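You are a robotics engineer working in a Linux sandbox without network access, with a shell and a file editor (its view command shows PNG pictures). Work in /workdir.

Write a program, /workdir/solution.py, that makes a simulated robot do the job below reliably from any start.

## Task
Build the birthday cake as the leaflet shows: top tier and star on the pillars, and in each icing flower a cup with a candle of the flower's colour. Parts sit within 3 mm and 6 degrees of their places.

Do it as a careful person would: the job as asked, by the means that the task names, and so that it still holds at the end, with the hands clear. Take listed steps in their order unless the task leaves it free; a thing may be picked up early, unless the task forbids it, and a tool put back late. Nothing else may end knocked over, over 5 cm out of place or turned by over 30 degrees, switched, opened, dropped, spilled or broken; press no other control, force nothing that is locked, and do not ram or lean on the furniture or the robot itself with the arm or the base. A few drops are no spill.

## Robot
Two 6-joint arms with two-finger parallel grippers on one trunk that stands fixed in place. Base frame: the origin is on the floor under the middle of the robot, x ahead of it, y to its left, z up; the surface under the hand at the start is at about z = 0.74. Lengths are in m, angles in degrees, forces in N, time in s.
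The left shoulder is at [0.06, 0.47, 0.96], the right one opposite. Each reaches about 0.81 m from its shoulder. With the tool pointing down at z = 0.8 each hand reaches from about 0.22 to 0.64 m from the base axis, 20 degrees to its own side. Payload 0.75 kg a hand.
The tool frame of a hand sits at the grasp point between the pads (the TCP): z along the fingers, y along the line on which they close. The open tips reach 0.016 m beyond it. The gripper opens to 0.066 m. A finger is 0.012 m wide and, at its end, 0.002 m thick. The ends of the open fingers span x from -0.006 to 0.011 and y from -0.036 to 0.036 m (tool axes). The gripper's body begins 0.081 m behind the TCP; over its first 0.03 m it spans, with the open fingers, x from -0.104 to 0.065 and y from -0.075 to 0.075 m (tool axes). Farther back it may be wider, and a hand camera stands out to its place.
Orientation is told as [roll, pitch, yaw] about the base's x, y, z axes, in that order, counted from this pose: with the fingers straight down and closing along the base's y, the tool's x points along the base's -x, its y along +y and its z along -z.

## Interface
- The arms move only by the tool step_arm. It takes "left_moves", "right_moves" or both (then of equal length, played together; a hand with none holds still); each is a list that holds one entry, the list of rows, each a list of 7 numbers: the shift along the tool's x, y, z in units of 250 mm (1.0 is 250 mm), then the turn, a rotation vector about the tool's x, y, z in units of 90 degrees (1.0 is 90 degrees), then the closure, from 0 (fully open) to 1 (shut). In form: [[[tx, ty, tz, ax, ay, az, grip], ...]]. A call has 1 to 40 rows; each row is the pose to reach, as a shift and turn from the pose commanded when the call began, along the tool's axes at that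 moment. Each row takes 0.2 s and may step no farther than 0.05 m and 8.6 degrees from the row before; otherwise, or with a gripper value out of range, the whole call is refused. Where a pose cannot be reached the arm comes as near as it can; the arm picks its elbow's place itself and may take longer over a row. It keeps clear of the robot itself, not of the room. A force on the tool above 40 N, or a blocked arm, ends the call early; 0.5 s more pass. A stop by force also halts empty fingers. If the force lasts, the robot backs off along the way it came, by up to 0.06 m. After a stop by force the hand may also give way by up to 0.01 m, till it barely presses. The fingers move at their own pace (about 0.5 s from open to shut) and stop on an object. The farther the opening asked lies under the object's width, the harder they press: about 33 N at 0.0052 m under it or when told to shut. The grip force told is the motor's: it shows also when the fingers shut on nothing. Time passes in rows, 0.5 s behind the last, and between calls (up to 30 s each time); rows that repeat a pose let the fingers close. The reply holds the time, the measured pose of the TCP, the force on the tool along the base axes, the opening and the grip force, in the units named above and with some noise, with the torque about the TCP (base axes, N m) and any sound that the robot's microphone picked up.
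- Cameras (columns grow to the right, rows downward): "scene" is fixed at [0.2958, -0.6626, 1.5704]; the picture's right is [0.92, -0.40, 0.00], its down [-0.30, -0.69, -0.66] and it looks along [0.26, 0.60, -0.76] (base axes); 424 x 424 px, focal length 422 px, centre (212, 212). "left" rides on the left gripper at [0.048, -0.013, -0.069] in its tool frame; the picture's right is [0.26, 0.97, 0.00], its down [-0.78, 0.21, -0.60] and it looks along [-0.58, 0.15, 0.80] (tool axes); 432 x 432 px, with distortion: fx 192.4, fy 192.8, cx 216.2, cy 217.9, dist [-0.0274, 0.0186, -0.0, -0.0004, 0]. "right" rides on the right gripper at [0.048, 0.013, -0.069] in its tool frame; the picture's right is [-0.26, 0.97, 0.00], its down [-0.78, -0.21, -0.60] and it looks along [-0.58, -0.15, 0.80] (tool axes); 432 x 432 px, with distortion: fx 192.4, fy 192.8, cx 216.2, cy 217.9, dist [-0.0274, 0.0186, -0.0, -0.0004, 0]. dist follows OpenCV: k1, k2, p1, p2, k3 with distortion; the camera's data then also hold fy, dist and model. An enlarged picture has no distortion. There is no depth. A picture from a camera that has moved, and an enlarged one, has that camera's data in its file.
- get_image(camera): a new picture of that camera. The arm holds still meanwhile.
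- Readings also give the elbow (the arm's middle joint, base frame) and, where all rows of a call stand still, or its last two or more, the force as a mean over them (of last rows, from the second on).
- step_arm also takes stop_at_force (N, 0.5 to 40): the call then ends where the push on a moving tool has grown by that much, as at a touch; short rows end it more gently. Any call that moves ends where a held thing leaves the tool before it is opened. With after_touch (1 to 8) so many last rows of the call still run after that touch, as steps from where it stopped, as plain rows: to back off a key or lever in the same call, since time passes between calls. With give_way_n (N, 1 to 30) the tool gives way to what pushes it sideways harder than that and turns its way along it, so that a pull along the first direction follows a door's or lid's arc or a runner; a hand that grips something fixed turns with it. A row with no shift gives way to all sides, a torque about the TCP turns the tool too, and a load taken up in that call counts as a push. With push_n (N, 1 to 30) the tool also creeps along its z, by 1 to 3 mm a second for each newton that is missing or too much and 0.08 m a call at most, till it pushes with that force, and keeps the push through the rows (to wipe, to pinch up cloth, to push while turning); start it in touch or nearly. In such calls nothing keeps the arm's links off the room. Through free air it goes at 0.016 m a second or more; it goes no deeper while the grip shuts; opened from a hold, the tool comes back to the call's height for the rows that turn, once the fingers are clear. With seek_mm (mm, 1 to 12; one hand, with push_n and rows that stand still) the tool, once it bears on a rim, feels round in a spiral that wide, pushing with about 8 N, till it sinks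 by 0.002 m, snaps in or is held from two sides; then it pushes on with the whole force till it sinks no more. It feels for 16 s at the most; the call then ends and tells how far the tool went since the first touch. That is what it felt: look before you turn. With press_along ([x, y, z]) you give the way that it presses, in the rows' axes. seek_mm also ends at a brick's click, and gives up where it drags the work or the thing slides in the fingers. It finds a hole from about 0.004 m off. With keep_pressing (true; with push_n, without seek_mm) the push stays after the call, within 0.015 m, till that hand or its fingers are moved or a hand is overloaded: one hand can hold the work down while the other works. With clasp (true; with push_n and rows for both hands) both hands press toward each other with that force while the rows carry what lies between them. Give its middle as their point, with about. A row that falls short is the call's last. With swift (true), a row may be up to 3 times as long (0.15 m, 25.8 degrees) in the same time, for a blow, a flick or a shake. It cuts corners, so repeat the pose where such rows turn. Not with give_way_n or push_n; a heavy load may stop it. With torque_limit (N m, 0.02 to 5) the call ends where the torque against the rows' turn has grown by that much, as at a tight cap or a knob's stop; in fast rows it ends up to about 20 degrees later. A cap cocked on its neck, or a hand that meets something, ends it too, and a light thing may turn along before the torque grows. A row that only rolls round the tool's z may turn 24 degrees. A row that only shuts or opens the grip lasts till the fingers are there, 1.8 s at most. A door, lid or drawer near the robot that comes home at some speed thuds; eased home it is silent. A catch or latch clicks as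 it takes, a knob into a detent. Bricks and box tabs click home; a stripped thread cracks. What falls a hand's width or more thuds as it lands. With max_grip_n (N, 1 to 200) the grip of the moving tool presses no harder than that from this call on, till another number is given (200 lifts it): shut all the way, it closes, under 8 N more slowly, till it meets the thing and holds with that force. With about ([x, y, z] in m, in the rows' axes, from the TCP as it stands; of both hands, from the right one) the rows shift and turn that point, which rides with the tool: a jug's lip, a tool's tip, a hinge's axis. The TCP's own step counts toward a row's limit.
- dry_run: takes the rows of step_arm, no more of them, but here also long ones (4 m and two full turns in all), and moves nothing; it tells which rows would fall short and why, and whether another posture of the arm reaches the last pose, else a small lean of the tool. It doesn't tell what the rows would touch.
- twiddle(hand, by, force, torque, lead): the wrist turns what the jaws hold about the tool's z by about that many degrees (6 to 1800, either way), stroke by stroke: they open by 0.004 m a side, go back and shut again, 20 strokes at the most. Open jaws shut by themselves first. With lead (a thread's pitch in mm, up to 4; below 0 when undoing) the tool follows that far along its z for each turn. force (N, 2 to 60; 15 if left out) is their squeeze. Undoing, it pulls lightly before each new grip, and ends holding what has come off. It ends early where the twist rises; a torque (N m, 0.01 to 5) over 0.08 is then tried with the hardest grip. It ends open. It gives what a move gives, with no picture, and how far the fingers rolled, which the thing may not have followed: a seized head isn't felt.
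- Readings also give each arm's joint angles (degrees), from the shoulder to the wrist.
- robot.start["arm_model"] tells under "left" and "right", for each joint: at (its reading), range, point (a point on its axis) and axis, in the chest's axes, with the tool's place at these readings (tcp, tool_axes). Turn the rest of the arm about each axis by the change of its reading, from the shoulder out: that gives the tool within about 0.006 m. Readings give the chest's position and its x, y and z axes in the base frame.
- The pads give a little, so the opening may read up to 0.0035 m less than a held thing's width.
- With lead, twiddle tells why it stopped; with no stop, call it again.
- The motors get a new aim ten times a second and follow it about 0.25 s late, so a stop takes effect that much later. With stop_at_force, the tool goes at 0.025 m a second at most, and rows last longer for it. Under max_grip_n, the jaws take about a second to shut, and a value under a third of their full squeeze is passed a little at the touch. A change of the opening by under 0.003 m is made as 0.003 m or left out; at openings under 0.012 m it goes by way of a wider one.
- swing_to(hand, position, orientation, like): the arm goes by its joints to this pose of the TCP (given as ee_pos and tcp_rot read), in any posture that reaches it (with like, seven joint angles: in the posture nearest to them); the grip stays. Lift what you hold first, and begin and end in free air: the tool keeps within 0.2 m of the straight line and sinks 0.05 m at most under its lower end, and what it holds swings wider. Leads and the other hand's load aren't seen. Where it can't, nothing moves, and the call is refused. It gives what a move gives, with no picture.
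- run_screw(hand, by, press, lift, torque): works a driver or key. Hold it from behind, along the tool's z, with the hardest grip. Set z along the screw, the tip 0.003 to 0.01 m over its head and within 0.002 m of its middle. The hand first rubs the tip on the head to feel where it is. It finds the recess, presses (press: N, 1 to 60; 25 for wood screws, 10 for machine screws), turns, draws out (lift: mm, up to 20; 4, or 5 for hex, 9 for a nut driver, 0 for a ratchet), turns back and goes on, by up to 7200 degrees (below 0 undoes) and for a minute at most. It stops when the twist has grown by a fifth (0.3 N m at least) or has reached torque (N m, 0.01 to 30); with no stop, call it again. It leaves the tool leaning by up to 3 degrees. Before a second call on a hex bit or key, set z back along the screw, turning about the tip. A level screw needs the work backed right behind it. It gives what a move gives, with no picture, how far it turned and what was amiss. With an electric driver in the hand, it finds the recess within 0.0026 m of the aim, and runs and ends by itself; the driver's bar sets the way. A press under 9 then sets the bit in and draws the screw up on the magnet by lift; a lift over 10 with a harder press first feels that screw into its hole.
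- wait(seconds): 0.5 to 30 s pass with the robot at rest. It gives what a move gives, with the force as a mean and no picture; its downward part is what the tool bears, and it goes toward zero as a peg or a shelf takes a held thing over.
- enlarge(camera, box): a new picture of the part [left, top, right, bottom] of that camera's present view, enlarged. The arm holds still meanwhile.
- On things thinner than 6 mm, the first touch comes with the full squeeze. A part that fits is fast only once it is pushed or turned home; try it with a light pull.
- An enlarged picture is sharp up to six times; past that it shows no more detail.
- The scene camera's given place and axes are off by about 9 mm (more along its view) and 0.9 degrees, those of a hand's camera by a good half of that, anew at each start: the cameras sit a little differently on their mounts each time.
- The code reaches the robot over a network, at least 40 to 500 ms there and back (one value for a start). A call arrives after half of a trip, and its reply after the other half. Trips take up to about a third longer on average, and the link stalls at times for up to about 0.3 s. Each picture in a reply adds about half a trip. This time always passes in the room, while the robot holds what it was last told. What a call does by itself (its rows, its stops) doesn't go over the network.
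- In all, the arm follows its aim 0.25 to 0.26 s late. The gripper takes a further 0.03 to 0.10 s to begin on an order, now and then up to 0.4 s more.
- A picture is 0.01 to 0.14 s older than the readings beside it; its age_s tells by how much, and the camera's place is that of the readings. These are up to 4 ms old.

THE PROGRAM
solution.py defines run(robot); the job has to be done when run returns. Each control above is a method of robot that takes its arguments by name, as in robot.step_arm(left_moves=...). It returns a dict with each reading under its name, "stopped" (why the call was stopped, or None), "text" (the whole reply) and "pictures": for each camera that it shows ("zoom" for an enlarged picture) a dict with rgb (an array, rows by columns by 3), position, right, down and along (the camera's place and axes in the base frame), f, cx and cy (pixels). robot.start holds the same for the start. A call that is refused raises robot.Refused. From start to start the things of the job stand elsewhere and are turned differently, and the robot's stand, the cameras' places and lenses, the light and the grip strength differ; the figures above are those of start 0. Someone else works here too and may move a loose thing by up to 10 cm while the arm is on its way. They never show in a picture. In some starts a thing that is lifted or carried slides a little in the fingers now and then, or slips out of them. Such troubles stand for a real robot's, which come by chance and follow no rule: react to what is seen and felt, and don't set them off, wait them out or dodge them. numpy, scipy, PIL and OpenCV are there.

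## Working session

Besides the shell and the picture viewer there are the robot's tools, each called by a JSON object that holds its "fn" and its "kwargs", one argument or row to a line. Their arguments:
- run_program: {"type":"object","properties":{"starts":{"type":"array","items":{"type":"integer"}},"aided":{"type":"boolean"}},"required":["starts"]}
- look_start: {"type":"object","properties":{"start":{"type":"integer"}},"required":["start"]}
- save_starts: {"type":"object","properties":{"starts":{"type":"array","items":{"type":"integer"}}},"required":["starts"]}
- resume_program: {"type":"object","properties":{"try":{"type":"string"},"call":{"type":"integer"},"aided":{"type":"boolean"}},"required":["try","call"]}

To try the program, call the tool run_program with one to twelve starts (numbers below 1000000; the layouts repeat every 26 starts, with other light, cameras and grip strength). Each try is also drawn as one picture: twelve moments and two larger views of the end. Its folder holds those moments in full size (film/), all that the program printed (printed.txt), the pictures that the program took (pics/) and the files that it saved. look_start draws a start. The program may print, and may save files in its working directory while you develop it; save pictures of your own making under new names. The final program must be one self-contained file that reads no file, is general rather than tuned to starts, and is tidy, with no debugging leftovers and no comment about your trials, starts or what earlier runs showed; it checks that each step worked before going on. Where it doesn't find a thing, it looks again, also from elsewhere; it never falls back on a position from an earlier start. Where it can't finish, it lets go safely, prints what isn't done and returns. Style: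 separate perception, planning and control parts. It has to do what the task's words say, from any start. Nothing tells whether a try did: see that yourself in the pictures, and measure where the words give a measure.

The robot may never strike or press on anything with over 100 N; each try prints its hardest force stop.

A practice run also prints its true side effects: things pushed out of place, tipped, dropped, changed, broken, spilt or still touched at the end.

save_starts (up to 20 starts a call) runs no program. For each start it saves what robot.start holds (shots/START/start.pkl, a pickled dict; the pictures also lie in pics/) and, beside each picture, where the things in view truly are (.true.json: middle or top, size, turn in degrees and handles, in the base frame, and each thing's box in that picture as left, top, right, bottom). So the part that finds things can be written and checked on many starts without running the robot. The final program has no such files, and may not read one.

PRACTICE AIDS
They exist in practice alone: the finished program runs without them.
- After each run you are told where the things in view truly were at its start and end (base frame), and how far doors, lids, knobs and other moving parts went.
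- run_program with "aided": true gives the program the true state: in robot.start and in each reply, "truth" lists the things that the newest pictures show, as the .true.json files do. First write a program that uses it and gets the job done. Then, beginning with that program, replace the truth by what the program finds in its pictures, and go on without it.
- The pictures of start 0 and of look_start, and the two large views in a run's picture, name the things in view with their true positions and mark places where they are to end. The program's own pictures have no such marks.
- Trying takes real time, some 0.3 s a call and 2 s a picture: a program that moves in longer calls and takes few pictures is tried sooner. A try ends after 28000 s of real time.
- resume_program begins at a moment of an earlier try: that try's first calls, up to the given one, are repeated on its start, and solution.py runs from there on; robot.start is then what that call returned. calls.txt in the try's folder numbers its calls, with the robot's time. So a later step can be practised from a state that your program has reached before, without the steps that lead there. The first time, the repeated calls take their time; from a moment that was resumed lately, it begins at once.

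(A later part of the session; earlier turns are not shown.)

{"fn": "run_program", "kwargs": {
  "starts": [200,201,202,203,204,205,206,207,208,209,210,211]
}}

```text
start 200: the program ran to its end; ended at 2109 s after 1433 calls; force stops 0; side effects: none; picture: runs/087_start200/film.png
truly, at the start (base frame, m): iced birthday cake middle [0.452, -0.032, 0.781], turned -108.0 degrees; spiked pillar middle [0.303, -0.238, 0.789], turned -94.0 degrees; spiked pillar middle [0.363, -0.241, 0.789], turned -94.0 degrees; spiked pillar middle [0.299, -0.292, 0.789], turned -94.0 degrees; spiked pillar middle [0.359, -0.296, 0.789], turned -94.0 degrees; separator plate middle [0.475, -0.279, 0.774], turned -94.0 degrees; small top tier middle [0.349, -0.373, 0.784], turned -94.0 degrees; gold star topper middle [0.499, -0.38, 0.774], turned -94.0 degrees; candle cup middle [0.658, 0.362, 0.747], turned -70.0 degrees; pink striped candle middle [0.48, 0.365, 0.773], turned -90.0 degrees; candle cup middle [0.281, 0.307, 0.747], turned 140.0 degrees; blue striped candle middle [0.545, 0.3, 0.773], turned -90.0 degrees; candle cup middle [0.28, 0.396, 0.747], turned -176.0 degrees; yellow striped candle middle [0.48, 0.235, 0.773], turned -90.0 degrees; candle cup middle [0.595, 0.293, 0.747], turned 151.0 degrees; pink striped candle middle [0.545, 0.235, 0.773], turned -90.0 degrees
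truly, at the end (base frame, m): iced birthday cake middle [0.453, -0.033, 0.781], turned -108.0 degrees; spiked pillar middle [0.47, -0.066, 0.832], turned -175.0 degrees; spiked pillar middle [0.486, -0.016, 0.832], turned 173.0 degrees; spiked pillar middle [0.421, -0.049, 0.832], turned 8.0 degrees; spiked pillar middle [0.437, 0.0, 0.832], turned 41.0 degrees; separator plate middle [0.453, -0.032, 0.886], turned -108.0 degrees; small top tier middle [0.453, -0.032, 0.9], turned 37.0 degrees; gold star topper middle [0.452, -0.033, 0.938], turned 70.0 degrees; candle cup middle [0.474, 0.03, 0.821], turned -72.0 degrees; pink striped candle middle [0.434, -0.096, 0.855], turned 122.0 degrees; candle cup middle [0.281, 0.307, 0.747], turned 140.0 degrees; blue striped candle middle [0.409, 0.016, 0.855], turned 1.0 degrees; candle cup middle [0.409, 0.016, 0.821], turned 48.0 degrees; yellow striped candle middle [0.481, 0.235, 0.773], turned -90.0 degrees; candle cup middle [0.433, -0.096, 0.821], turned -32.0 degrees; pink striped candle middle [0.474, 0.03, 0.855], turned 102.0 degrees
Setback: the pink candle did not go in.
Setback: the yellow candle did not go in.
Not done: cup, yellow candle.

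start 201: the program ran to its end; ended at 2250 s after 1292 calls; force stops 0; side effects: none; picture: runs/087_start201/film.png
truly, at the start (base frame, m): iced birthday cake middle [0.365, -0.113, 0.781], turned 164.0 degrees; spiked pillar middle [0.276, -0.437, 0.789], turned -69.0 degrees; spiked pillar middle [0.331, -0.415, 0.789], turned -69.0 degrees; spiked pillar middle [0.296, -0.488, 0.789], turned -69.0 degrees; spiked pillar middle [0.351, -0.466, 0.789], turned -69.0 degrees; separator plate middle [0.45, -0.401, 0.774], turned -68.0 degrees; small top tier middle [0.375, -0.54, 0.784], turned -69.0 degrees; gold star topper middle [0.514, -0.483, 0.774], turned -69.0 degrees; candle cup middle [0.244, 0.091, 0.747], turned -137.0 degrees; pink striped candle middle [0.43, 0.265, 0.773], turned -90.0 degrees; candle cup middle [0.518, 0.083, 0.747], turned -75.0 degrees; blue striped candle middle [0.495, 0.2, 0.773], turned -90.0 degrees; candle cup middle [0.59, 0.265, 0.755], turned 157.0 degrees; yellow striped candle middle [0.43, 0.135, 0.773], turned -90.0 degrees; candle cup middle [0.425, 0.019, 0.747], turned -129.0 degrees; pink striped candle middle [0.495, 0.135, 0.773], turned -90.0 degrees
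truly, at the end (base frame, m): iced birthday cake middle [0.366, -0.113, 0.781], turned 164.0 degrees; spiked pillar middle [0.384, -0.145, 0.832], turned -90.0 degrees; spiked pillar middle [0.348, -0.081, 0.832], turned 48.0 degrees; spiked pillar middle [0.334, -0.131, 0.832], turned 89.0 degrees; spiked pillar middle [0.398, -0.095, 0.832], turned -122.0 degrees; separator plate middle [0.367, -0.112, 0.886], turned 74.0 degrees; small top tier middle [0.367, -0.112, 0.9], turned -83.0 degrees; gold star topper middle [0.368, -0.111, 0.938], turned 168.0 degrees; candle cup middle [0.43, -0.131, 0.821], turned 65.0 degrees; pink striped candle middle [0.43, -0.132, 0.855], turned -75.0 degrees; candle cup middle [0.319, -0.159, 0.821], turned 120.0 degrees; blue striped candle middle [0.413, -0.066, 0.855], turned -74.0 degrees; yellow striped candle middle [0.351, -0.05, 0.855], turned 96.0 degrees; candle cup middle [0.303, -0.095, 0.821], turned 122.0 degrees; pink striped candle middle [0.302, -0.095, 0.855], turned -144.0 degrees; candle cup middle [0.413, -0.067, 0.821], turned -30.0 degrees
Setback: a star has shifted.
Setback: a star has shifted.
Setback: a star is no longer where it was.
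The cake is built.

start 202: the program ran to its end; ended at 2180 s after 1426 calls; force stops 0; side effects: none; picture: runs/087_start202/film.png
truly, at the start (base frame, m): iced birthday cake middle [0.528, -0.016, 0.781], turned -149.0 degrees; spiked pillar middle [0.459, -0.234, 0.789], turned -96.0 degrees; spiked pillar middle [0.518, -0.24, 0.789], turned -96.0 degrees; spiked pillar middle [0.453, -0.289, 0.789], turned -96.0 degrees; spiked pillar middle [0.513, -0.295, 0.789], turned -96.0 degrees; separator plate middle [0.63, -0.281, 0.774], turned -96.0 degrees; small top tier middle [0.5, -0.371, 0.784], turned -96.0 degrees; gold star topper middle [0.65, -0.384, 0.774], turned -96.0 degrees; candle cup middle [0.707, 0.239, 0.747], turned 138.0 degrees; pink striped candle middle [0.58, 0.365, 0.773], turned -90.0 degrees; candle cup middle [0.453, 0.447, 0.747], turned -69.0 degrees; blue striped candle middle [0.645, 0.3, 0.773], turned -90.0 degrees; candle cup middle [0.612, 0.448, 0.747], turned 180.0 degrees; yellow striped candle middle [0.58, 0.235, 0.773], turned -90.0 degrees; candle cup middle [0.547, 0.483, 0.747], turned 148.0 degrees; pink striped candle middle [0.645, 0.235, 0.773], turned -90.0 degrees
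truly, at the end (base frame, m): iced birthday cake middle [0.511, -0.007, 0.781], turned -152.0 degrees; spiked pillar middle [0.546, -0.018, 0.832], turned 50.0 degrees; spiked pillar middle [0.5, -0.042, 0.832], turned 112.0 degrees; spiked pillar middle [0.475, 0.003, 0.832], turned 87.0 degrees; separator plate middle [0.511, -0.007, 0.886], turned -62.0 degrees; small top tier middle [0.512, -0.007, 0.9], turned -130.0 degrees; gold star topper middle [0.511, -0.009, 0.938], turned -152.0 degrees; pink striped candle middle [0.454, -0.038, 0.855], turned 18.0 degrees; candle cup middle [0.513, 0.059, 0.821], turned 119.0 degrees; blue striped candle middle [0.509, -0.073, 0.855], turned -27.0 degrees; candle cup middle [0.455, 0.027, 0.821], turned 52.0 degrees; yellow striped candle middle [0.455, 0.027, 0.855], turned 39.0 degrees; candle cup middle [0.567, -0.042, 0.821], turned -178.0 degrees; pink striped candle middle [0.569, 0.024, 0.855], turned -126.0 degrees; candle cup middle [0.509, -0.073, 0.821], turned -34.0 degrees; blue striped candle middle [0.513, 0.059, 0.855], turned -120.0 degrees
Setback: the tier did not go in.
Setback: the blue candle did not go in.
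The cake is built.

start 203: the program ran to its end; ended at 2458 s after 1634 calls; force stops 0; side effects: none; picture: runs/087_start203/film.png
truly, at the start (base frame, m): iced birthday cake middle [0.406, -0.078, 0.781], turned 54.0 degrees; spiked pillar middle [0.293, -0.299, 0.789], turned -86.0 degrees; spiked pillar middle [0.353, -0.294, 0.789], turned -86.0 degrees; spiked pillar middle [0.297, -0.353, 0.789], turned -86.0 degrees; spiked pillar middle [0.357, -0.349, 0.789], turned -86.0 degrees; separator plate middle [0.469, -0.316, 0.774], turned -86.0 degrees; small top tier middle [0.357, -0.426, 0.784], turned -86.0 degrees; gold star topper middle [0.507, -0.413, 0.774], turned -86.0 degrees; candle cup middle [0.237, 0.399, 0.747], turned 20.0 degrees; pink striped candle middle [0.43, 0.315, 0.773], turned -90.0 degrees; candle cup middle [0.43, 0.433, 0.747], turned -30.0 degrees; blue striped candle middle [0.495, 0.25, 0.773], turned -90.0 degrees; candle cup middle [0.446, 0.131, 0.747], turned 76.0 degrees; yellow striped candle middle [0.43, 0.185, 0.773], turned -90.0 degrees; candle cup middle [0.236, 0.183, 0.747], turned -70.0 degrees; pink striped candle middle [0.495, 0.185, 0.773], turned -90.0 degrees
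truly, at the end (base frame, m): iced birthday cake middle [0.41, -0.076, 0.781], turned 52.0 degrees; spiked pillar middle [0.415, -0.113, 0.832], turned -157.0 degrees; spiked pillar middle [0.446, -0.072, 0.832], turned 23.0 degrees; spiked pillar middle [0.374, -0.081, 0.832], turned 17.0 degrees; spiked pillar middle [0.406, -0.04, 0.832], turned 30.0 degrees; separator plate middle [0.411, -0.076, 0.886], turned -128.0 degrees; small top tier middle [0.411, -0.075, 0.9], turned 17.0 degrees; gold star topper middle [0.411, -0.077, 0.938], turned 51.0 degrees; candle cup middle [0.369, -0.129, 0.821], turned -18.0 degrees; pink striped candle middle [0.369, -0.129, 0.855], turned 13.0 degrees; candle cup middle [0.45, -0.024, 0.821], turned 47.0 degrees; blue striped candle middle [0.386, -0.015, 0.855], turned 120.0 degrees; candle cup middle [0.435, -0.137, 0.821], turned -38.0 degrees; yellow striped candle middle [0.475, -0.085, 0.855], turned -18.0 degrees; candle cup middle [0.386, -0.015, 0.821], turned -76.0 degrees; pink striped candle middle [0.45, -0.024, 0.855], turned 103.0 degrees
Setback: the blue candle did not go in.
Setback: a candle is not seen in its place.
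The cake is built.

start 204: the program ran to its end; ended at 1761 s after 1379 calls; force stops 0; side effects: none; picture: runs/087_start204/film.png
truly, at the start (base frame, m): iced birthday cake middle [0.521, 0.017, 0.781], turned 95.0 degrees; spiked pillar middle [0.392, -0.219, 0.789], turned -97.0 degrees; spiked pillar middle [0.452, -0.227, 0.789], turned -97.0 degrees; spiked pillar middle [0.385, -0.274, 0.789], turned -97.0 degrees; spiked pillar middle [0.445, -0.281, 0.789], turned -97.0 degrees; separator plate middle [0.562, -0.27, 0.774], turned -97.0 degrees; small top tier middle [0.431, -0.357, 0.784], turned -97.0 degrees; gold star topper middle [0.58, -0.373, 0.774], turned -97.0 degrees; candle cup middle [0.299, 0.282, 0.755], turned -14.0 degrees; pink striped candle middle [0.53, 0.365, 0.773], turned -90.0 degrees; candle cup middle [0.323, 0.216, 0.747], turned 105.0 degrees; blue striped candle middle [0.595, 0.3, 0.773], turned -90.0 degrees; candle cup middle [0.328, 0.432, 0.747], turned -145.0 degrees; yellow striped candle middle [0.53, 0.235, 0.773], turned -90.0 degrees; candle cup middle [0.66, 0.204, 0.747], turned -162.0 degrees; pink striped candle middle [0.595, 0.235, 0.773], turned -90.0 degrees
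truly, at the end (base frame, m): iced birthday cake middle [0.496, 0.003, 0.781], turned 98.0 degrees; spiked pillar middle [0.525, -0.019, 0.832], turned -23.0 degrees; spiked pillar middle [0.474, -0.026, 0.832], turned 38.0 degrees; separator plate middle [0.496, 0.003, 0.886], turned 98.0 degrees; small top tier middle [0.497, 0.004, 0.9], turned -168.0 degrees; gold star topper middle [0.496, 0.002, 0.938], turned 100.0 degrees; candle cup middle [0.505, -0.063, 0.821], turned 104.0 degrees; pink striped candle middle [0.505, -0.063, 0.855], turned 179.0 degrees; candle cup middle [0.436, 0.027, 0.821], turned 68.0 degrees; blue striped candle middle [0.557, -0.022, 0.855], turned -102.0 degrees; yellow striped candle middle [0.445, -0.038, 0.855], turned 38.0 degrees; candle cup middle [0.557, -0.022, 0.821], turned -16.0 degrees; candle cup middle [0.445, -0.038, 0.821], turned 41.0 degrees; blue striped candle middle [0.436, 0.027, 0.855], turned 59.0 degrees; candle cup middle [0.548, 0.043, 0.821], turned -37.0 degrees; yellow striped candle middle [0.548, 0.043, 0.855], turned -103.0 degrees
Setback: a cup could not be taken.
The cake is built.

start 205: the program ran to its end; ended at 2587 s after 1683 calls; force stops 1, the hardest at 40 N; side effects: none; picture: runs/087_start205/film.png
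truly, at the start (base frame, m): iced birthday cake middle [0.537, 0.003, 0.781], turned -150.0 degrees; spiked pillar middle [0.463, -0.281, 0.789], turned -89.0 degrees; separator plate middle [0.638, -0.253, 0.774], turned -89.0 degrees; small top tier middle [0.52, -0.357, 0.784], turned -89.0 degrees; gold star topper middle [0.67, -0.353, 0.774], turned -89.0 degrees; candle cup middle [0.587, 0.478, 0.747], turned -124.0 degrees; pink striped candle middle [0.562, 0.356, 0.773], turned -85.0 degrees; candle cup middle [0.685, 0.367, 0.747], turned 163.0 degrees; blue striped candle middle [0.633, 0.296, 0.773], turned -85.0 degrees; candle cup middle [0.437, 0.407, 0.747], turned 107.0 degrees; yellow striped candle middle [0.573, 0.226, 0.773], turned -85.0 degrees; candle cup middle [0.366, 0.263, 0.747], turned -130.0 degrees; pink striped candle middle [0.638, 0.232, 0.773], turned -85.0 degrees; candle cup middle [0.479, 0.281, 0.76], turned -95.0 degrees; blue striped candle middle [0.568, 0.291, 0.773], turned -85.0 degrees; candle cup middle [0.711, 0.324, 0.747], turned 175.0 degrees
truly, at the end (base frame, m): iced birthday cake middle [0.527, 0.016, 0.781], turned -151.0 degrees; spiked pillar middle [0.537, 0.051, 0.832], turned -16.0 degrees; spiked pillar middle [0.562, 0.005, 0.832], turned 50.0 degrees; spiked pillar middle [0.517, -0.02, 0.832], turned 113.0 degrees; spiked pillar middle [0.492, 0.026, 0.832], turned 90.0 degrees; separator plate middle [0.637, -0.254, 0.774], turned -89.0 degrees; small top tier middle [0.519, -0.357, 0.784], turned -89.0 degrees; gold star topper middle [0.669, -0.353, 0.774], turned -89.0 degrees; candle cup middle [0.469, -0.016, 0.821], turned -172.0 degrees; pink striped candle middle [0.571, 0.313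, 0.773], turned -62.0 degrees; candle cup middle [0.471, 0.061, 0.829], turned -53.0 degrees; blue striped candle middle [0.649, 0.265, 0.773], turned -81.0 degrees; candle cup middle [0.528, 0.082, 0.821], turned -75.0 degrees; yellow striped candle middle [0.6, 0.187, 0.773], turned -92.0 degrees; candle cup middle [0.471, 0.05, 0.821], turned 30.0 degrees; pink striped candle middle [0.664, 0.201, 0.773], turned -92.0 degrees
Setback: a cup sticks in its hole.
Setback: the arm was stopped: stopped in row 1 (left hand): the force on the tool passed its limit at 40 N (the readings are from after the stop); the commanded pose is now the measured one.
Setback: a cup slipped out of the fingers.
Setback: a cup slipped out of the fingers.
Setback: the cake could not be pushed.
Setback: the cake could not be pushed.
Setback: the cake could not be pushed.
Setback: the cake could not be pushed.
Setback: the cake could not be pushed.
Setback: the cake could not be pushed.
Setback: the cake could not be pushed.
Setback: the cake could not be pushed.
Setback: the cake could not be pushed.
Setback: the cake could not be pushed.
Setback: the cake could not be pushed.
Setback: the cake could not be pushed.
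Setback: the cake could not be pushed.
Setback: the cake could not be pushed.
Setback: the cake could not be pushed.
Setback: the cake could not be pushed.
Setback: the cake could not be pushed.
Setback: the cake could not be pushed.
Setback: the cake could not be pushed.
Setback: the cake could not be pushed.
Setback: the cake could not be pushed.
Setback: the cake could not be pushed.
Setback: the cake could not be pushed.
Setback: the cake could not be pushed.
Setback: the cake could not be pushed.
Setback: the cake could not be pushed.
Setback: the cake could not be pushed.
Setback: the cake could not be pushed.
Setback: the cake could not be pushed.
Setback: the cake could not be pushed.
Setback: the cake could not be pushed.
Setback: the cake could not be pushed.
Setback: the cake could not be pushed.
Setback: the cake could not be pushed.
Setback: the cake could not be pushed.
Setback: the cake could not be pushed.
Setback: the cake could not be pushed.
Setback: the cake could not be pushed.
Setback: the cake could not be pushed.
Setback: the cake could not be pushed.
Setback: the cake could not be pushed.
Setback: the cake could not be pushed.
Not done: cup, cup, plate, tier, star, pink candle, pink candle, blue candle, blue candle, yellow candle, yellow candle, looking the cake over.

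start 206: the program ran to its end; ended at 1740 s after 1348 calls; force stops 0; side effects: none; picture: runs/087_start206/film.png
truly, at the start (base frame, m): iced birthday cake middle [0.445, -0.046, 0.781], turned -66.0 degrees; spiked pillar middle [0.302, -0.256, 0.789], turned -95.0 degrees; spiked pillar middle [0.362, -0.261, 0.789], turned -95.0 degrees; spiked pillar middle [0.298, -0.31, 0.789], turned -95.0 degrees; spiked pillar middle [0.357, -0.316, 0.789], turned -95.0 degrees; separator plate middle [0.474, -0.301, 0.774], turned -95.0 degrees; small top tier middle [0.346, -0.392, 0.784], turned -95.0 degrees; candle cup middle [0.604, 0.173, 0.747], turned 168.0 degrees; pink striped candle middle [0.48, 0.315, 0.773], turned -90.0 degrees; candle cup middle [0.287, 0.151, 0.747], turned -20.0 degrees; blue striped candle middle [0.545, 0.25, 0.773], turned -90.0 degrees; candle cup middle [0.324, 0.372, 0.747], turned 89.0 degrees; yellow striped candle middle [0.48, 0.185, 0.773], turned -90.0 degrees; candle cup middle [0.345, 0.185, 0.759], turned 48.0 degrees; pink striped candle middle [0.545, 0.185, 0.773], turned -90.0 degrees; candle cup middle [0.399, 0.081, 0.755], turned 49.0 degrees
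truly, at the end (base frame, m): iced birthday cake middle [0.443, -0.045, 0.781], turned -68.0 degrees; spiked pillar middle [0.476, -0.059, 0.832], turned -36.0 degrees; spiked pillar middle [0.457, -0.011, 0.832], turned 44.0 degrees; spiked pillar middle [0.429, -0.078, 0.832], turned 157.0 degrees; spiked pillar middle [0.409, -0.03, 0.832], turned 6.0 degrees; separator plate middle [0.443, -0.044, 0.886], turned 112.0 degrees; small top tier middle [0.443, -0.044, 0.9], turned -178.0 degrees; gold star topper middle [0.443, -0.045, 0.938], turned 113.0 degrees; candle cup middle [0.483, 0.008, 0.821], turned 5.0 degrees; pink striped candle middle [0.418, 0.016, 0.855], turned -109.0 degrees; candle cup middle [0.378, -0.036, 0.821], turned 101.0 degrees; blue striped candle middle [0.378, -0.036, 0.855], turned -145.0 degrees; candle cup middle [0.402, -0.097, 0.821], turned 1.0 degrees; yellow striped candle middle [0.402, -0.096, 0.855], turned 32.0 degrees; candle cup middle [0.418, 0.016, 0.821], turned -168.0 degrees; pink striped candle middle [0.467, -0.105, 0.855], turned -35.0 degrees
Setback: the blue candle did not go in.
The cake is built.

start 207: the program ran to its end; ended at 1901 s after 1343 calls; force stops 0; side effects: none; picture: runs/087_start207/film.png
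truly, at the start (base frame, m): iced birthday cake middle [0.424, -0.076, 0.781], turned -76.0 degrees; spiked pillar middle [0.318, -0.35, 0.789], turned -68.0 degrees; spiked pillar middle [0.374, -0.328, 0.789], turned -68.0 degrees; spiked pillar middle [0.338, -0.401, 0.789], turned -68.0 degrees; spiked pillar middle [0.394, -0.379, 0.789], turned -68.0 degrees; separator plate middle [0.492, -0.314, 0.774], turned -68.0 degrees; small top tier middle [0.418, -0.452, 0.784], turned -68.0 degrees; gold star topper middle [0.557, -0.395, 0.774], turned -68.0 degrees; candle cup middle [0.28, 0.223, 0.747], turned 170.0 degrees; pink striped candle middle [0.48, 0.315, 0.773], turned -90.0 degrees; candle cup middle [0.345, 0.25, 0.759], turned -90.0 degrees; blue striped candle middle [0.545, 0.25, 0.773], turned -90.0 degrees; candle cup middle [0.602, 0.285, 0.747], turned -6.0 degrees; yellow striped candle middle [0.48, 0.185, 0.773], turned -90.0 degrees; candle cup middle [0.41, 0.315, 0.759], turned -90.0 degrees; pink striped candle middle [0.545, 0.185, 0.773], turned -90.0 degrees
truly, at the end (base frame, m): iced birthday cake middle [0.422, -0.073, 0.781], turned -78.0 degrees; spiked pillar middle [0.391, -0.053, 0.832], turned 11.0 degrees; spiked pillar middle [0.452, -0.093, 0.832], turned -145.0 degrees; spiked pillar middle [0.401, -0.103, 0.832], turned -171.0 degrees; separator plate middle [0.422, -0.073, 0.886], turned 12.0 degrees; small top tier middle [0.422, -0.073, 0.9], turned 115.0 degrees; gold star topper middle [0.421, -0.074, 0.938], turned -79.0 degrees; candle cup middle [0.435, -0.137, 0.821], turned -3.0 degrees; pink striped candle middle [0.409, -0.009, 0.855], turned -87.0 degrees; candle cup middle [0.359, -0.052, 0.821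], turned 93.0 degrees; blue striped candle middle [0.359, -0.052, 0.855], turned -140.0 degrees; candle cup middle [0.372, -0.117, 0.821], turned 132.0 degrees; yellow striped candle middle [0.373, -0.116, 0.855], turned 43.0 degrees; candle cup middle [0.408, -0.009, 0.821], turned 37.0 degrees; pink striped candle middle [0.435, -0.137, 0.855], turned -131.0 degrees; candle cup middle [0.484, -0.093, 0.821], turned 45.0 degrees
Setback: the cake is no longer where it was.
The cake is built.

start 208: the program ran to its end; ended at 2221 s after 1552 calls; force stops 0; side effects: none; picture: runs/087_start208/film.png
truly, at the start (base frame, m): iced birthday cake middle [0.54, -0.067, 0.781], turned 39.0 degrees; spiked pillar middle [0.401, -0.31, 0.789], turned -81.0 degrees; spiked pillar middle [0.46, -0.3, 0.789], turned -81.0 degrees; spiked pillar middle [0.41, -0.364, 0.789], turned -81.0 degrees; spiked pillar middle [0.469, -0.354, 0.789], turned -81.0 degrees; separator plate middle [0.579, -0.311, 0.774], turned -81.0 degrees; small top tier middle [0.476, -0.431, 0.784], turned -81.0 degrees; gold star topper middle [0.624, -0.405, 0.774], turned -81.0 degrees; pink striped candle middle [0.58, 0.315, 0.773], turned -90.0 degrees; candle cup middle [0.376, 0.154, 0.747], turned 164.0 degrees; blue striped candle middle [0.645, 0.25, 0.773], turned -90.0 degrees; candle cup middle [0.605, 0.09, 0.755], turned 145.0 degrees; yellow striped candle middle [0.58, 0.185, 0.773], turned -90.0 degrees; candle cup middle [0.631, 0.363, 0.759], turned -16.0 degrees; pink striped candle middle [0.645, 0.185, 0.773], turned -90.0 degrees; candle cup middle [0.425, 0.39, 0.747], turned -64.0 degrees
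truly, at the end (base frame, m): iced birthday cake middle [0.543, -0.061, 0.781], turned 39.0 degrees; spiked pillar middle [0.58, -0.064, 0.832], turned 85.0 degrees; spiked pillar middle [0.539, -0.097, 0.832], turned 139.0 degrees; spiked pillar middle [0.507, -0.057, 0.832], turned 144.0 degrees; separator plate middle [0.544, -0.06, 0.886], turned -51.0 degrees; small top tier middle [0.544, -0.06, 0.9], turned 111.0 degrees; gold star topper middle [0.543, -0.061, 0.938], turned 41.0 degrees; candle cup middle [0.594, -0.019, 0.821], turned -1.0 degrees; pink striped candle middle [0.493, -0.102, 0.855], turned 22.0 degrees; candle cup middle [0.605, -0.084, 0.821], turned 21.0 degrees; blue striped candle middle [0.553, -0.125, 0.855], turned 153.0 degrees; candle cup middle [0.493, -0.102, 0.821], turned -126.0 degrees; yellow striped candle middle [0.482, -0.038, 0.855], turned 40.0 degrees; candle cup middle [0.482, -0.038, 0.821], turned 23.0 degrees; pink striped candle middle [0.594, -0.019, 0.855], turned 151.0 degrees; candle cup middle [0.532, 0.004, 0.821], turned -155.0 degrees
Setback: the cake could not be pushed.
Setback: the star did not go in.
The cake is built.

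start 209: the program ran to its end; ended at 1905 s after 1419 calls; force stops 0; side effects: none; picture: runs/087_start209/film.png
truly, at the start (base frame, m): iced birthday cake middle [0.509, 0.029, 0.781], turned 60.0 degrees; spiked pillar middle [0.381, -0.223, 0.789], turned -83.0 degrees; spiked pillar middle [0.441, -0.216, 0.789], turned -83.0 degrees; spiked pillar middle [0.388, -0.278, 0.789], turned -83.0 degrees; spiked pillar middle [0.447, -0.27, 0.789], turned -83.0 degrees; separator plate middle [0.558, -0.232, 0.774], turned -83.0 degrees; small top tier middle [0.451, -0.347, 0.784], turned -83.0 degrees; candle cup middle [0.361, 0.169, 0.747], turned -20.0 degrees; pink striped candle middle [0.53, 0.415, 0.773], turned -90.0 degrees; candle cup middle [0.419, 0.209, 0.747], turned 177.0 degrees; blue striped candle middle [0.595, 0.35, 0.773], turned -90.0 degrees; candle cup middle [0.54, 0.159, 0.747], turned 178.0 degrees; yellow striped candle middle [0.53, 0.285, 0.773], turned -90.0 degrees; candle cup middle [0.338, 0.345, 0.747], turned 1.0 degrees; pink striped candle middle [0.595, 0.285, 0.773], turned -90.0 degrees; candle cup middle [0.33, 0.391, 0.747], turned 22.0 degrees
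truly, at the end (base frame, m): iced birthday cake middle [0.489, 0.028, 0.781], turned 60.0 degrees; spiked pillar middle [0.497, -0.008, 0.832], turned 0.0 degrees; spiked pillar middle [0.524, 0.037, 0.832], turned -179.0 degrees; spiked pillar middle [0.453, 0.019, 0.832], turned 18.0 degrees; spiked pillar middle [0.479, 0.064, 0.832], turned 34.0 degrees; separator plate middle [0.489, 0.028, 0.886], turned -30.0 degrees; small top tier middle [0.489, 0.028, 0.9], turned 44.0 degrees; gold star topper middle [0.489, 0.027, 0.938], turned -120.0 degrees; candle cup middle [0.423, 0.029, 0.821], turned -18.0 degrees; pink striped candle middle [0.521, 0.085, 0.855], turned -89.0 degrees; candle cup middle [0.456, 0.085, 0.821], turned 165.0 degrees; blue striped candle middle [0.521, -0.029, 0.855], turned 114.0 degrees; candle cup middle [0.554, 0.028, 0.821], turned -22.0 degrees; yellow striped candle middle [0.424, 0.029, 0.855], turned -149.0 degrees; candle cup middle [0.521, -0.029, 0.821], turned 73.0 degrees; pink striped candle middle [0.456, -0.029, 0.855], turned -151.0 degrees
Setback: the cake could not be pushed.
The cake is built.

start 210: the program ran to its end; ended at 1642 s after 1233 calls; force stops 0; side effects: none; picture: runs/087_start210/film.png
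truly, at the start (base frame, m): iced birthday cake middle [0.392, -0.1, 0.781], turned 116.0 degrees; spiked pillar middle [0.373, -0.317, 0.789], turned -87.0 degrees; spiked pillar middle [0.433, -0.313, 0.789], turned -87.0 degrees; spiked pillar middle [0.376, -0.372, 0.789], turned -87.0 degrees; spiked pillar middle [0.436, -0.368, 0.789], turned -87.0 degrees; separator plate middle [0.55, -0.337, 0.774], turned -87.0 degrees; small top tier middle [0.436, -0.445, 0.784], turned -87.0 degrees; gold star topper middle [0.585, -0.435, 0.774], turned -87.0 degrees; candle cup middle [0.528, 0.133, 0.747], turned 82.0 degrees; pink striped candle middle [0.48, 0.315, 0.773], turned -90.0 degrees; candle cup middle [0.392, 0.369, 0.747], turned -99.0 degrees; blue striped candle middle [0.545, 0.25, 0.773], turned -90.0 degrees; candle cup middle [0.412, 0.128, 0.747], turned 94.0 degrees; yellow striped candle middle [0.48, 0.185, 0.773], turned -90.0 degrees; candle cup middle [0.287, 0.195, 0.747], turned -165.0 degrees; pink striped candle middle [0.545, 0.185, 0.773], turned -90.0 degrees
truly, at the end (base frame, m): iced birthday cake middle [0.392, -0.101, 0.781], turned 116.0 degrees; spiked pillar middle [0.357, -0.088, 0.832], turned 2.0 degrees; spiked pillar middle [0.38, -0.135, 0.832], turned -166.0 degrees; spiked pillar middle [0.427, -0.113, 0.832], turned -170.0 degrees; separator plate middle [0.393, -0.1, 0.886], turned -65.0 degrees; small top tier middle [0.393, -0.099, 0.9], turned 90.0 degrees; gold star topper middle [0.392, -0.101, 0.938], turned -65.0 degrees; candle cup middle [0.421, -0.16, 0.821], turned -24.0 degrees; pink striped candle middle [0.421, -0.16, 0.855], turned 59.0 degrees; candle cup middle [0.354, -0.155, 0.821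], turned -44.0 degrees; blue striped candle middle [0.326, -0.096, 0.855], turned -165.0 degrees; candle cup middle [0.363, -0.041, 0.821], turned -153.0 degrees; yellow striped candle middle [0.354, -0.155, 0.855], turned 16.0 degrees; candle cup middle [0.429, -0.046, 0.821], turned -53.0 degrees; pink striped candle middle [0.363, -0.041, 0.855], turned 152.0 degrees; candle cup middle [0.458, -0.106, 0.821], turned 40.0 degrees
The cake is built.

start 211: the program ran to its end; ended at 2297 s after 1601 calls; force stops 0; side effects: none; picture: runs/087_start211/film.png
truly, at the start (base frame, m): iced birthday cake middle [0.432, -0.003, 0.781], turned 112.0 degrees; spiked pillar middle [0.324, -0.275, 0.789], turned -79.0 degrees; spiked pillar middle [0.383, -0.264, 0.789], turned -79.0 degrees; spiked pillar middle [0.334, -0.329, 0.789], turned -79.0 degrees; spiked pillar middle [0.393, -0.318, 0.789], turned -79.0 degrees; separator plate middle [0.502, -0.272, 0.774], turned -79.0 degrees; small top tier middle [0.403, -0.395, 0.784], turned -79.0 degrees; candle cup middle [0.285, 0.337, 0.747], turned -138.0 degrees; pink striped candle middle [0.48, 0.365, 0.773], turned -90.0 degrees; candle cup middle [0.345, 0.3, 0.759], turned -90.0 degrees; blue striped candle middle [0.545, 0.3, 0.773], turned -90.0 degrees; candle cup middle [0.655, 0.241, 0.747], turned 118.0 degrees; yellow striped candle middle [0.48, 0.235, 0.773], turned -90.0 degrees; candle cup middle [0.49, 0.165, 0.747], turned 116.0 degrees; pink striped candle middle [0.545, 0.235, 0.773], turned -90.0 degrees; candle cup middle [0.381, 0.469, 0.755], turned 31.0 degrees
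truly, at the end (base frame, m): iced birthday cake middle [0.406, -0.017, 0.781], turned 110.0 degrees; spiked pillar middle [0.373, -0.002, 0.832], turned 26.0 degrees; spiked pillar middle [0.421, 0.016, 0.832], turned 37.0 degrees; spiked pillar middle [0.39, -0.05, 0.832], turned -161.0 degrees; separator plate middle [0.406, -0.017, 0.886], turned 110.0 degrees; small top tier middle [0.406, -0.017, 0.9], turned 115.0 degrees; gold star topper middle [0.407, -0.017, 0.938], turned -70.0 degrees; candle cup middle [0.383, 0.045, 0.821], turned -20.0 degrees; pink striped candle middle [0.429, -0.078, 0.855], turned 31.0 degrees; candle cup middle [0.341, -0.006, 0.821], turned 111.0 degrees; blue striped candle middle [0.341, -0.006, 0.855], turned -146.0 degrees; candle cup middle [0.447, 0.034, 0.821], turned -153.0 degrees; yellow striped candle middle [0.447, 0.034, 0.855], turned -70.0 degrees; pink striped candle middle [0.383, 0.044, 0.855], turned 80.0 degrees; blue striped candle middle [0.48, 0.3, 0.773], turned -90.0 degrees; candle cup middle [0.429, -0.078, 0.821], turned -97.0 degrees
Setback: a cup is not seen in its place.
Setback: the candle could not be brought over its place.
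Not done: cup, blue candle.
```

View /workdir/runs/087_start200/film.png

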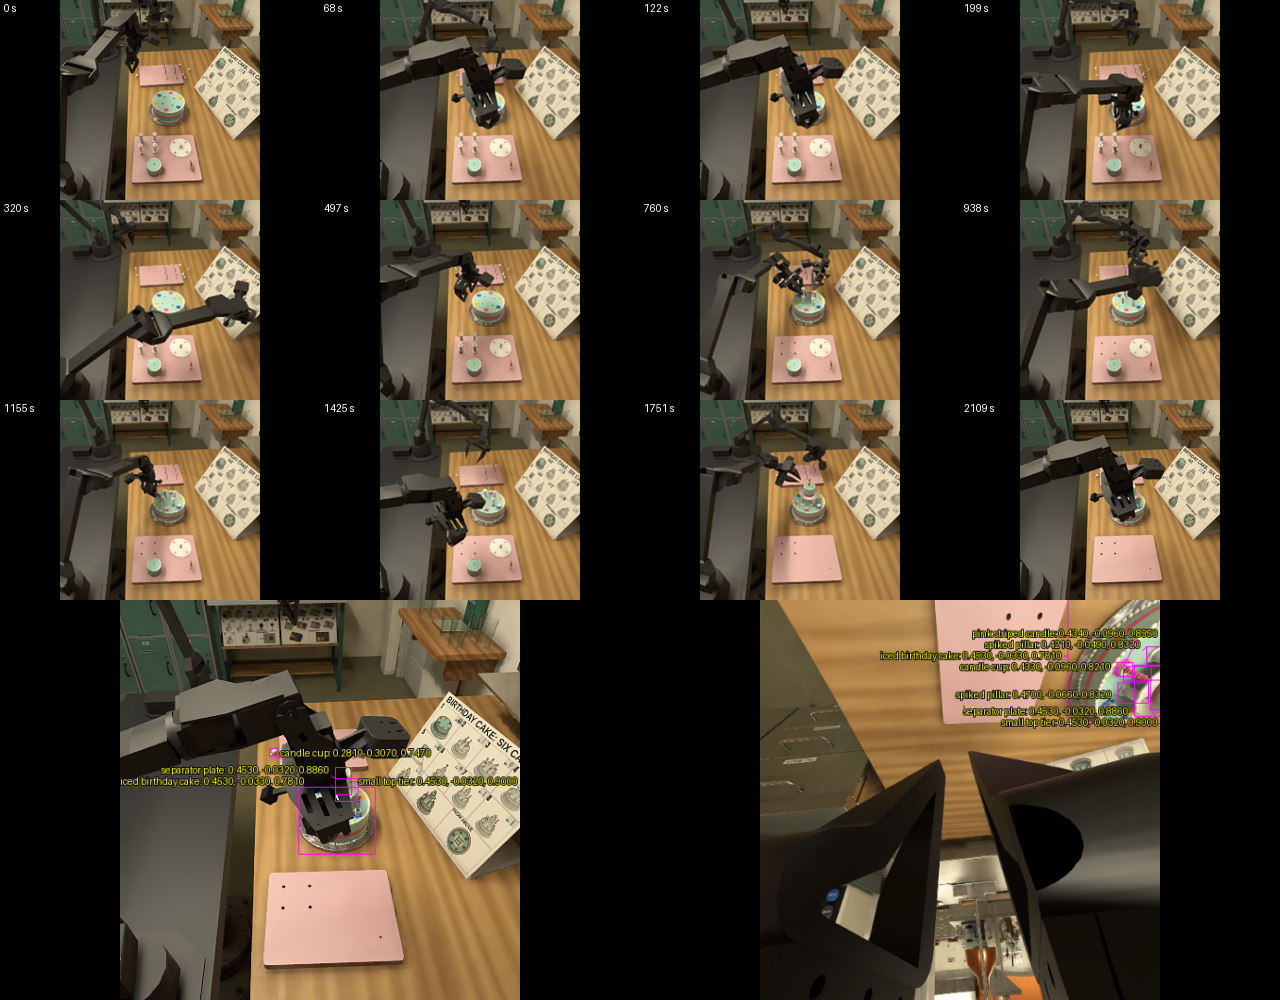

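```bash
cd /workdir; sed -n '/^class Scout/,$p' src/i_scout.py
```

```text
class Scout:
    """Finds the things on the table, and finds them again."""

    def __init__(self, pilot):
        self.pilot, self.rig, self.world = pilot, pilot.rig, pilot.world

    def calibrate(self):
        """Finds the cake, and learns the errors of both arms by looking at it from all sides."""
        pilot, cake, (left, right) = self.pilot, self.world.cake, self.rig.arms
        calibration = Calibration(self.rig.arms)
        for arm in self.rig.arms:
            self.rig.open(arm, FULL_OPENING)
            pilot.go_home(arm)
        for arm, wanted in ((right, 9), (left, 9), (right, 1)):
            got = 0
            for _ in range(3):
                self.search_cake(arm, calibration)
                for q in varied_viewpoints(arm, cake.pose[:3, 3], pilot.obstacles(arm), wanted - got):
                    pilot.go(arm, q)
                    view = self.rig.picture(arm, cake.pose[:3, 3], 0.11)
                    got += self.take_sighting(arm, calibration, view, cake.pose[:3, 3], 0.06)
                if got >= 0.8 * wanted:
                    break
            else:
                raise Trouble(f"the {arm.hand} arm could not be calibrated")
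            LOG('calibrated', arm.hand, got, len(calibration.cakes), np.log(arm.balance) * 100)
            pilot.go_home(arm)
        self.world.cake_home = cake.pose[:3, 3].copy()

    def search_cake(self, arm, calibration):
        world = self.world
        spots = [] if world.cake.pose is None else [world.cake.pose[:2, 3]]
        for x, y in spots + [(0.42, -0.1), (0.54, -0.08), (0.45, 0.08), (0.45, -0.28), (0.32, 0.0), (0.62, 0.1)]:
            target = np.array([x, y, CAKE_TOP])
            self.pilot.face(arm, target, (0.3, 0.36))
            if self.take_sighting(arm, calibration, self.rig.picture(arm), target, 0.25):
                world.backdrop = [Thing("backdrop", BACKDROP, shift(X * world.cake.pose[0, 3]))]
                return
        raise Trouble("the cake was not found")

    def take_sighting(self, arm, calibration, view, around, spread):
        cake = self.world.cake
        match, rough = cake_by_colour([view], around, spread)
        guess = sight_cake(view, facing_like(rough, cake.pose)) if match > 0.35 else None
        if guess:
            earlier = sum(sighting[0] is arm for sighting in calibration.sightings)
            allowed = max(0.012, 0.05 - 0.01 * earlier)
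            moved = cake.pose is None or length(guess.thing.pose[:3, 3] - cake.pose[:3, 3]) > allowed
            calibration.add(arm, view, guess, moved)
            cake.pose = calibration.solve()
        return guess is not None

    def overview(self, middle, spread, distances, count):
        """Views from above of a square of the table."""
        at_cake = length((middle - self.world.cake.pose[:3, 3])[:2]) < 0.12
        middle, views = np.r_[middle[:2], CAKE_TOP if at_cake else BOARD_TOP], []
        arm = self.pilot.nearest_arm(middle)
        self.pilot.open(arm, FULL_OPENING)
        for q in covering_viewpoints(arm, middle, spread, distances, self.pilot.obstacles(arm), count):
            with contextlib.suppress(NoWay):
                self.pilot.go(arm, q)
                views.append(self.rig.picture(arm))
        LOG('overview', *views)
        return views

    def survey(self, distances, fallen):
        """Looks over the table on both sides of the cake, and examines what may be a missing part."""
        world, views = self.world, []
        for side in (1, -1):
            views += self.overview(world.cake.pose[:3, 3] + 0.32 * side * Y, 0.24, distances, 5)
        if len(views) < 4:
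            raise NoWay("the cameras cannot be brought over the table")
        for seen in find_fixtures(views, world.cake):
            if not world.known_as(seen) and len(world.named(seen.name)) < FIXTURE_COUNTS[seen.name]:
                world.fixtures.append(seen)
        world.table_edge = world.table_edge or find_table_edge(views, world.named("board", "cake"))
        LOG('fixtures', *[f.name for f in world.fixtures[1:]], world.table_edge)
        if world.named("leaflet"):
            world.backdrop = []
        for step in sorted(world.steps, key=lambda step: -step[0].kind.shape.radius):
            if world.missing(step[0]) > 0:
                self.gather(step[0], views, (world.table_edge - 0.02, -0.75), (0.9, 0.75), fallen)

    def follow_board(self, point):
        """Finds a board again that may have been dragged, if there is one at a point."""
        for board in self.world.named("board"):
            if clearance([board], point, 0.08) < 0.06:
                views = self.overview(board.centre, 0.17, (0.26, 0.33), 4)
                for seen in find_fixtures(views, self.world.cake, 0.5):
                    LOG('board', seen.name, difference(facing_like(seen.pose, board.pose), board.pose))
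                    moved = clearance([board], apply(seen.pose, seen.shape.corners)).max() > 4 * MM
                    if moved and self.world.known_as(seen) is board:
                        self.world.move_board(board, seen.pose)

    def gather(self, place, views, low, high, fallen=False):
        """Examines what looks like a missing part for a place, till none is missing."""
        misses = 0
        for point in candidates(views, self.world, place.name, place.colour, low, high, fallen):
            if self.world.missing(place) <= 0 or misses == 4:
                break
            if clearance(self.world.loose, point) > 2 * MM:
                part = self.examine(place.name, point)
                LOG('examined', place, point / MM, part and part.colour, part is not None)
                if part:
                    self.world.loose.append(part)
                misses += part is None

    def examine(self, name, point, spread=0.012):
        """The part that close views from several sides show at a point, or None."""
        kind, world, views = KINDS[name], self.world, []
        arm = self.pilot.nearest_arm(point)
        for steepness in (0.8, 0.7, 0.55, 0.7):
            try:
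                self.pilot.watch(arm, point[None] + 5 * MM * Z, steepness, [view.eye for view in views[-2:]])
            except NoWay:
                return None
            views.append(self.rig.picture(arm, point, kind.shape.radius + spread))
            if len(views) > 1:
                guess = fit_part(name, resting_poses(world, kind, point), views[-3:], world.things(), spread)
                part = guess.thing
                LOG('  fit', guess)
                if guess.score > 0.68 and guess.seen > 70 and length((part.middle - point)[:2]) < 1.5 * spread:
                    LOG('examine', *views, extra=[part])
                    part.colour = colour_of(part, views) if name == "candle" else None
                    return part if world.has_room_for(part) else None
                if guess.score < 0.4 and guess.seen > 70:
                    break
                point = part.middle
        LOG('examine', *views, extra=[part])
        return None

    def locate_cake(self, arm):
        """Finds the cake after it has been moved by an unknown way: from well above it, then from near."""
        with self.pilot.keeping_off(NEAR_CAKE, self.world.cake.pose):
            if not any(self.look_for_cake(arm, (0.3, 0.36), spread) for spread in (0.06, 0.14, 0.2, 0.1)):
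                raise Trouble("the cake was not found")
        self.look_for_cake(arm, (0.2, 0.25), 0.01)

    def look_for_cake(self, arm, distances, spread):
        """Looks from a new side at where the cake should be, and sets its pose; returns whether it showed."""
        expected = self.world.cake.pose
        self.pilot.watch(arm, apply(expected, FLOWERS), 0.85, [arm.eye] * (spread > 0.06), distances)
        view = self.rig.picture(arm, expected[:3, 3], 0.09 + spread)
        guess = fit_cake(self.world, view, spread)
        LOG('cake', guess, difference(guess.thing.pose, expected), view)
        if found := guess.score > 0.68 and guess.seen > 60:
            self.world.move_cake(guess.thing.pose)
        return found

    def confirm(self, arm, part):
        """Checks that a loose part is still about where it was seen; corrects its pose, and returns the change."""
        view = self.rig.picture(arm, part.centre, part.shape.radius + 8 * MM)
        guess = fit_again(part, [view], self.world.around([part]))
        LOG('confirm', guess, difference(guess.thing.pose, part.pose), view)
        if guess.seen > 20 and guess.score < 0.55:
            raise Lost(part, "is no longer where it was")
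        before, part.pose = part.pose, guess.thing.pose
        if not part.kind.symmetry:
            part.pose = part.pose @ turn(Z, -yaw_of(inverse(before) @ part.pose))
        return difference(part.pose @ shift(part.kind.middle), before @ shift(part.kind.middle))

    def both_views(self, part, place):
        """What the two cameras show of a part and the place for it."""
        middle = (part.centre + self.world.seat(place)[:3, 3]) / 2
        return [self.rig.picture(arm, middle, max(0.055, part.shape.radius + 0.015)) for arm in self.rig.arms]

    def measure(self, guess, place, views):
        """Refines a guess of a part together with what bears it in its place."""
        cake = self.world.cake
        bases = [Guess(cake, (1, 1, 0.3), (0.05, 0.05, 0.5), pivot=cake.pose[:3, 3])]
        if place.support:
            bases.append(Guess(place.support.part, (1, 1, 0.5), 0.5))
        before, fitted = cake.pose, {each.thing for each in [guess] + bases}
        refine([guess] + bases, views, self.world.things() + [arm.load for arm in self.rig.arms if arm.load])
        for part in set(self.world.seated()) - fitted:
            part.pose = cake.pose @ inverse(before) @ part.pose
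        LOG('measure', *[x for g in [guess] + bases for x in (g, g.departure())], *views[-2:])
        if sum(base.seen for base in bases) > 40 and all(base.score < 0.35 for base in bases):
            raise CakeMoved("the cake is no longer where it was")

    def post_watcher(self, arm, place, other_eyes=()):
        """Brings the other camera to see a held part over its place, across the plane in which it can swing."""
        part, seat = arm.load, self.world.seat(place)
        shown = apply(seat, part.kind.watched)
        in_plane = shown.mean(0) + np.cross(arm.tool[:3, 1], Z)
        lowered = letting_go(arm, shift((seat - part.pose)[2, 3] * Z) @ arm.tool)
        self.pilot.watch(self.rig.other(arm), shown, 0.5, [arm.eye, in_plane, *other_eyes],
                         (0.17, 0.21, 0.26, 0.32), lowered)

    def measure_held(self, arm, place, thorough=False):
        """Measures a held part and its place; if thorough, from a further side where two views leave doubt."""
        part, views = arm.load, []
        for _ in range(1 + thorough):
            if views:
                self.post_watcher(arm, place, [self.rig.other(arm).eye])
            views += self.both_views(part, place)
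            part.pose = fit_held(part, arm.tool, views, self.world.things()).thing.pose
            guess = Guess(part, (2, 0.7, 2), (1.5, 4, 1.5), arm.tool[:3, :3], apply(arm.tool, PADS))
            self.measure(guess, place, views)
            LOG('slid', difference(part.pose, arm.tool @ arm.hold), 'doubt', float(guess.doubt(part.kind.tip) / MM))
            if guess.score > 0.5 and guess.doubt(part.kind.tip) < 0.33 * MM:
                break
        if guess.score < 0.4:
            raise Trouble(f"the {part.name} does not show well in the fingers")
        arm.hold = inverse(arm.tool) @ part.pose

    def measure_offered(self, giver, taker):
        """Measures a part in one hand; returns the shift to where the other arm has it."""
        part = giver.load
        views = [self.rig.picture(arm, part.centre, part.shape.radius + 0.015) for arm in (giver, taker)]
        guess, mismatch = fit_offered(part, giver.tool, *views)
        LOG('offered', guess, difference(guess.thing.pose, part.pose), mismatch / MM, *views, extra=[guess.thing])
        if guess.score < 0.6:
            raise Trouble(f"the {part.name} does not show well in the fingers")
        part.pose, giver.hold = guess.thing.pose, inverse(giver.tool) @ guess.thing.pose
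        return mismatch

    def check_seat(self, place):
        """Sees that a place's part sits as it should; if not, it counts as loose or lost."""
        part, expected = place.part, place.part.pose
        for look in range(3):
            part.pose = expected
            if look:
                self.surround(part.middle)
            guess = Guess(part, 2, 3)
            self.measure(guess, place, self.both_views(part, place))
            if guess.score > 0.45 and self.world.is_seat(place, part.pose):
                return
        self.reject(place, guess)

    def reject(self, place, guess):
        """Counts a place's part as loose, or as lost if the last fit does not show it."""
        part = place.part
        self.world.vacate(place)
        if guess.score < 0.6:
            raise Lost(part, "is not seen in its place")
        part.pose = guess.thing.pose
        self.world.loose.append(part)
        raise Trouble(f"the {place} does not sit right")

    def surround(self, point):
        """Brings both cameras to look at a point from new sides."""
        eyes = [arm.eye for arm in self.rig.arms]
        for arm in self.rig.arms:
            with contextlib.suppress(NoWay):
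                self.pilot.watch(arm, point[None], 0.6, eyes[-2:])
            eyes.append(arm.eye)

    def look_over(self, places, middle, radius):
        """Views places from four sides; returns those whose parts seem amiss, each with its fit."""
        views = []
        for _ in range(2):
            self.surround(middle)
            views += [self.rig.picture(arm, middle, radius) for arm in self.rig.arms]
        fits = list(zip(places, fit_seated(self.world, places, views)))
        LOG('inspected', *views, *[x for fit in fits for x in fit])
        return [(place, fit) for place, fit in fits if fit.seen > 40
                and (fit.score < 0.6 or not self.world.is_seat(place, fit.thing.pose, 4 * MM))]

    def inspect(self):
        """Looks over the upper parts of the finished cake, and more closely at those that seem amiss."""
        upper = [place for place in self.world.places if place.part and place.name not in ("pillar", "cup")]
        for suspect, _ in self.look_over(upper, self.world.cake.pose[:3, 3] + 0.05 * Z, 0.1):
            for place, fit in self.look_over([suspect], suspect.part.middle, 0.06):
                if fit.score > 0.7:
                    self.reject(place, fit)
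                self.check_seat(place)

    def search(self, part):
        """Looks for a part that was lost: where it was last, round about, and all over the table."""
        world, point = self.world, part.middle
        place = next(place for place in world.places if place.takes(part))
        self.follow_board(point)
        if point[2] < BOARD_TOP + 0.04 and (found := self.examine(part.name, point)):
            world.loose.append(found)
        for spread, distances in ((0.13, (0.18, 0.22)), (0.25, (0.24, 0.3))):
            if world.missing(place) > 0:
                views = self.overview(point, spread, distances, 4)
                self.gather(place, views, point[:2] - 1.3 * spread, point[:2] + 1.3 * spread, True)
```

```bash
cd /workdir; cp solution.py dev/final_v12.py; dev/build.sh x8.py; sed -n '/^def candidates/,/^def [a-z_]*(/p' src/d_finding.py; grep -n "^def \|^class " src/d_finding.py src/c_fitting.py
```

```text
def candidates(views, world, name, colour, low, high, fallen=False):
    """Points at which the colours suggest a part that is not yet known, the likeliest first.

    Only a part that may have fallen is sought on the cake too, and in every stance.
    """
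    kind, (look, shown) = KINDS[name], KINDS[name].look
    known = [t for t in world.things() if t.name not in ("board", "stand") + ("cake",) * fallen]
    mosaic = Mosaic(views, low, high, ignored=known)
    on_board = mosaic.footprint(world.named("board"))
    from_cake = np.hypot(mosaic.x - world.cake.pose[0, 3], mosaic.y - world.cake.pose[1, 3])
    surfaces = [(BOARD_TOP, on_board), (TABLE_Z, ~on_board)]
    surfaces += [(z, from_cake < radius) for z, radius in world.ledges() if fallen]
    stances = kind.stances if fallen or name in ("cup", "plate", "tier") else []
    ways = [(z, stance, where * 0.8 ** rank) for z, where in surfaces for rank, stance in enumerate(stances)]
    ways += [(BOARD_TOP, kind.in_hole, on_board)] * (kind.in_hole is not None)
    poses, allowed = [], []
    for z, stance, where in ways:
        long = abs(stance[2, 2]) < 0.5 and np.ptp(shown[:, 2]) > 0.02
        centred = shift(-apply(stance, kind.middle) * [1, 1, 0]) @ stance
        for yaw in np.arange(0, 180, 15 if long else 180) * DEG:
            poses.append(planar(0, 0, z, yaw) @ centred)
            allowed.append(where)
    across = np.ptp(kind.shape.corners[:, 0])
    votes = (mosaic.above_halo(mosaic.votes([(look.format(colour), shown, 1.0)], pose), across + 8 * MM) * where
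             for pose, where in zip(poses, allowed))
    peaks = mosaic.peaks(poses, votes, 12, max(across, 0.016))
    return [apply(pose, kind.middle) for vote, pose in peaks if vote > 0.04]


def colour_of(candle, views):
src/d_finding.py:7:def ramp(value, low, high):
src/d_finding.py:14:def colour_balance(view):
src/d_finding.py:27:def likeness(view, colour):
src/d_finding.py:57:class Mosaic:
src/d_finding.py:135:def cake_by_colour(views, around, spread):
src/d_finding.py:144:def frame_of(half_x, half_y, z=0.0):
src/d_finding.py:150:def settle_on_edges(thing, views, scenery, tolerances):
src/d_finding.py:158:def find_fixtures(views, cake, least=0.25):
src/d_finding.py:180:def find_table_edge(views, things):
src/d_finding.py:188:def candidates(views, world, name, colour, low, high, fallen=False):
src/d_finding.py:217:def colour_of(candle, views):
src/d_finding.py:226:def offset_grid(spread, step, axes=(X, Y)):
src/d_finding.py:231:def resting_poses(world, kind, point):
src/d_finding.py:247:def best_fit(guesses, views, scenery, head_start=0.0):
src/d_finding.py:264:def fit_part(name, poses, views, scenery, spread):
src/d_finding.py:271:def fit_again(part, views, scenery):
src/d_finding.py:282:def fit_held(part, tool, views, scenery):
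src/d_finding.py:292:def fit_offered(part, tool, own, other):
src/d_finding.py:319:def fit_seated(world, places, views):
src/d_finding.py:335:def fit_cake(world, view, spread):
src/d_finding.py:349:def sight_cake(view, rough):
src/d_finding.py:361:class Calibration:
src/c_fitting.py:7:class View:
src/c_fitting.py:73:def contrast(change, light):
src/c_fitting.py:79:def edge_strength(steepness):
src/c_fitting.py:86:def visible_edges(thing, view, scenery):
src/c_fitting.py:106:def edges_across(view, pixels, normals, reach):
src/c_fitting.py:120:class Guess:
src/c_fitting.py:141:def refine(guesses, views, scenery, tolerance=1.2 * MM, drift=0.05 * DEG):
src/c_fitting.py:199:def overlays(shape, poses, offsets, view, scenery, blur):
src/c_fitting.py:215:def best_matches(shape, poses, offsets, views, scenery, blur, count=3):
```

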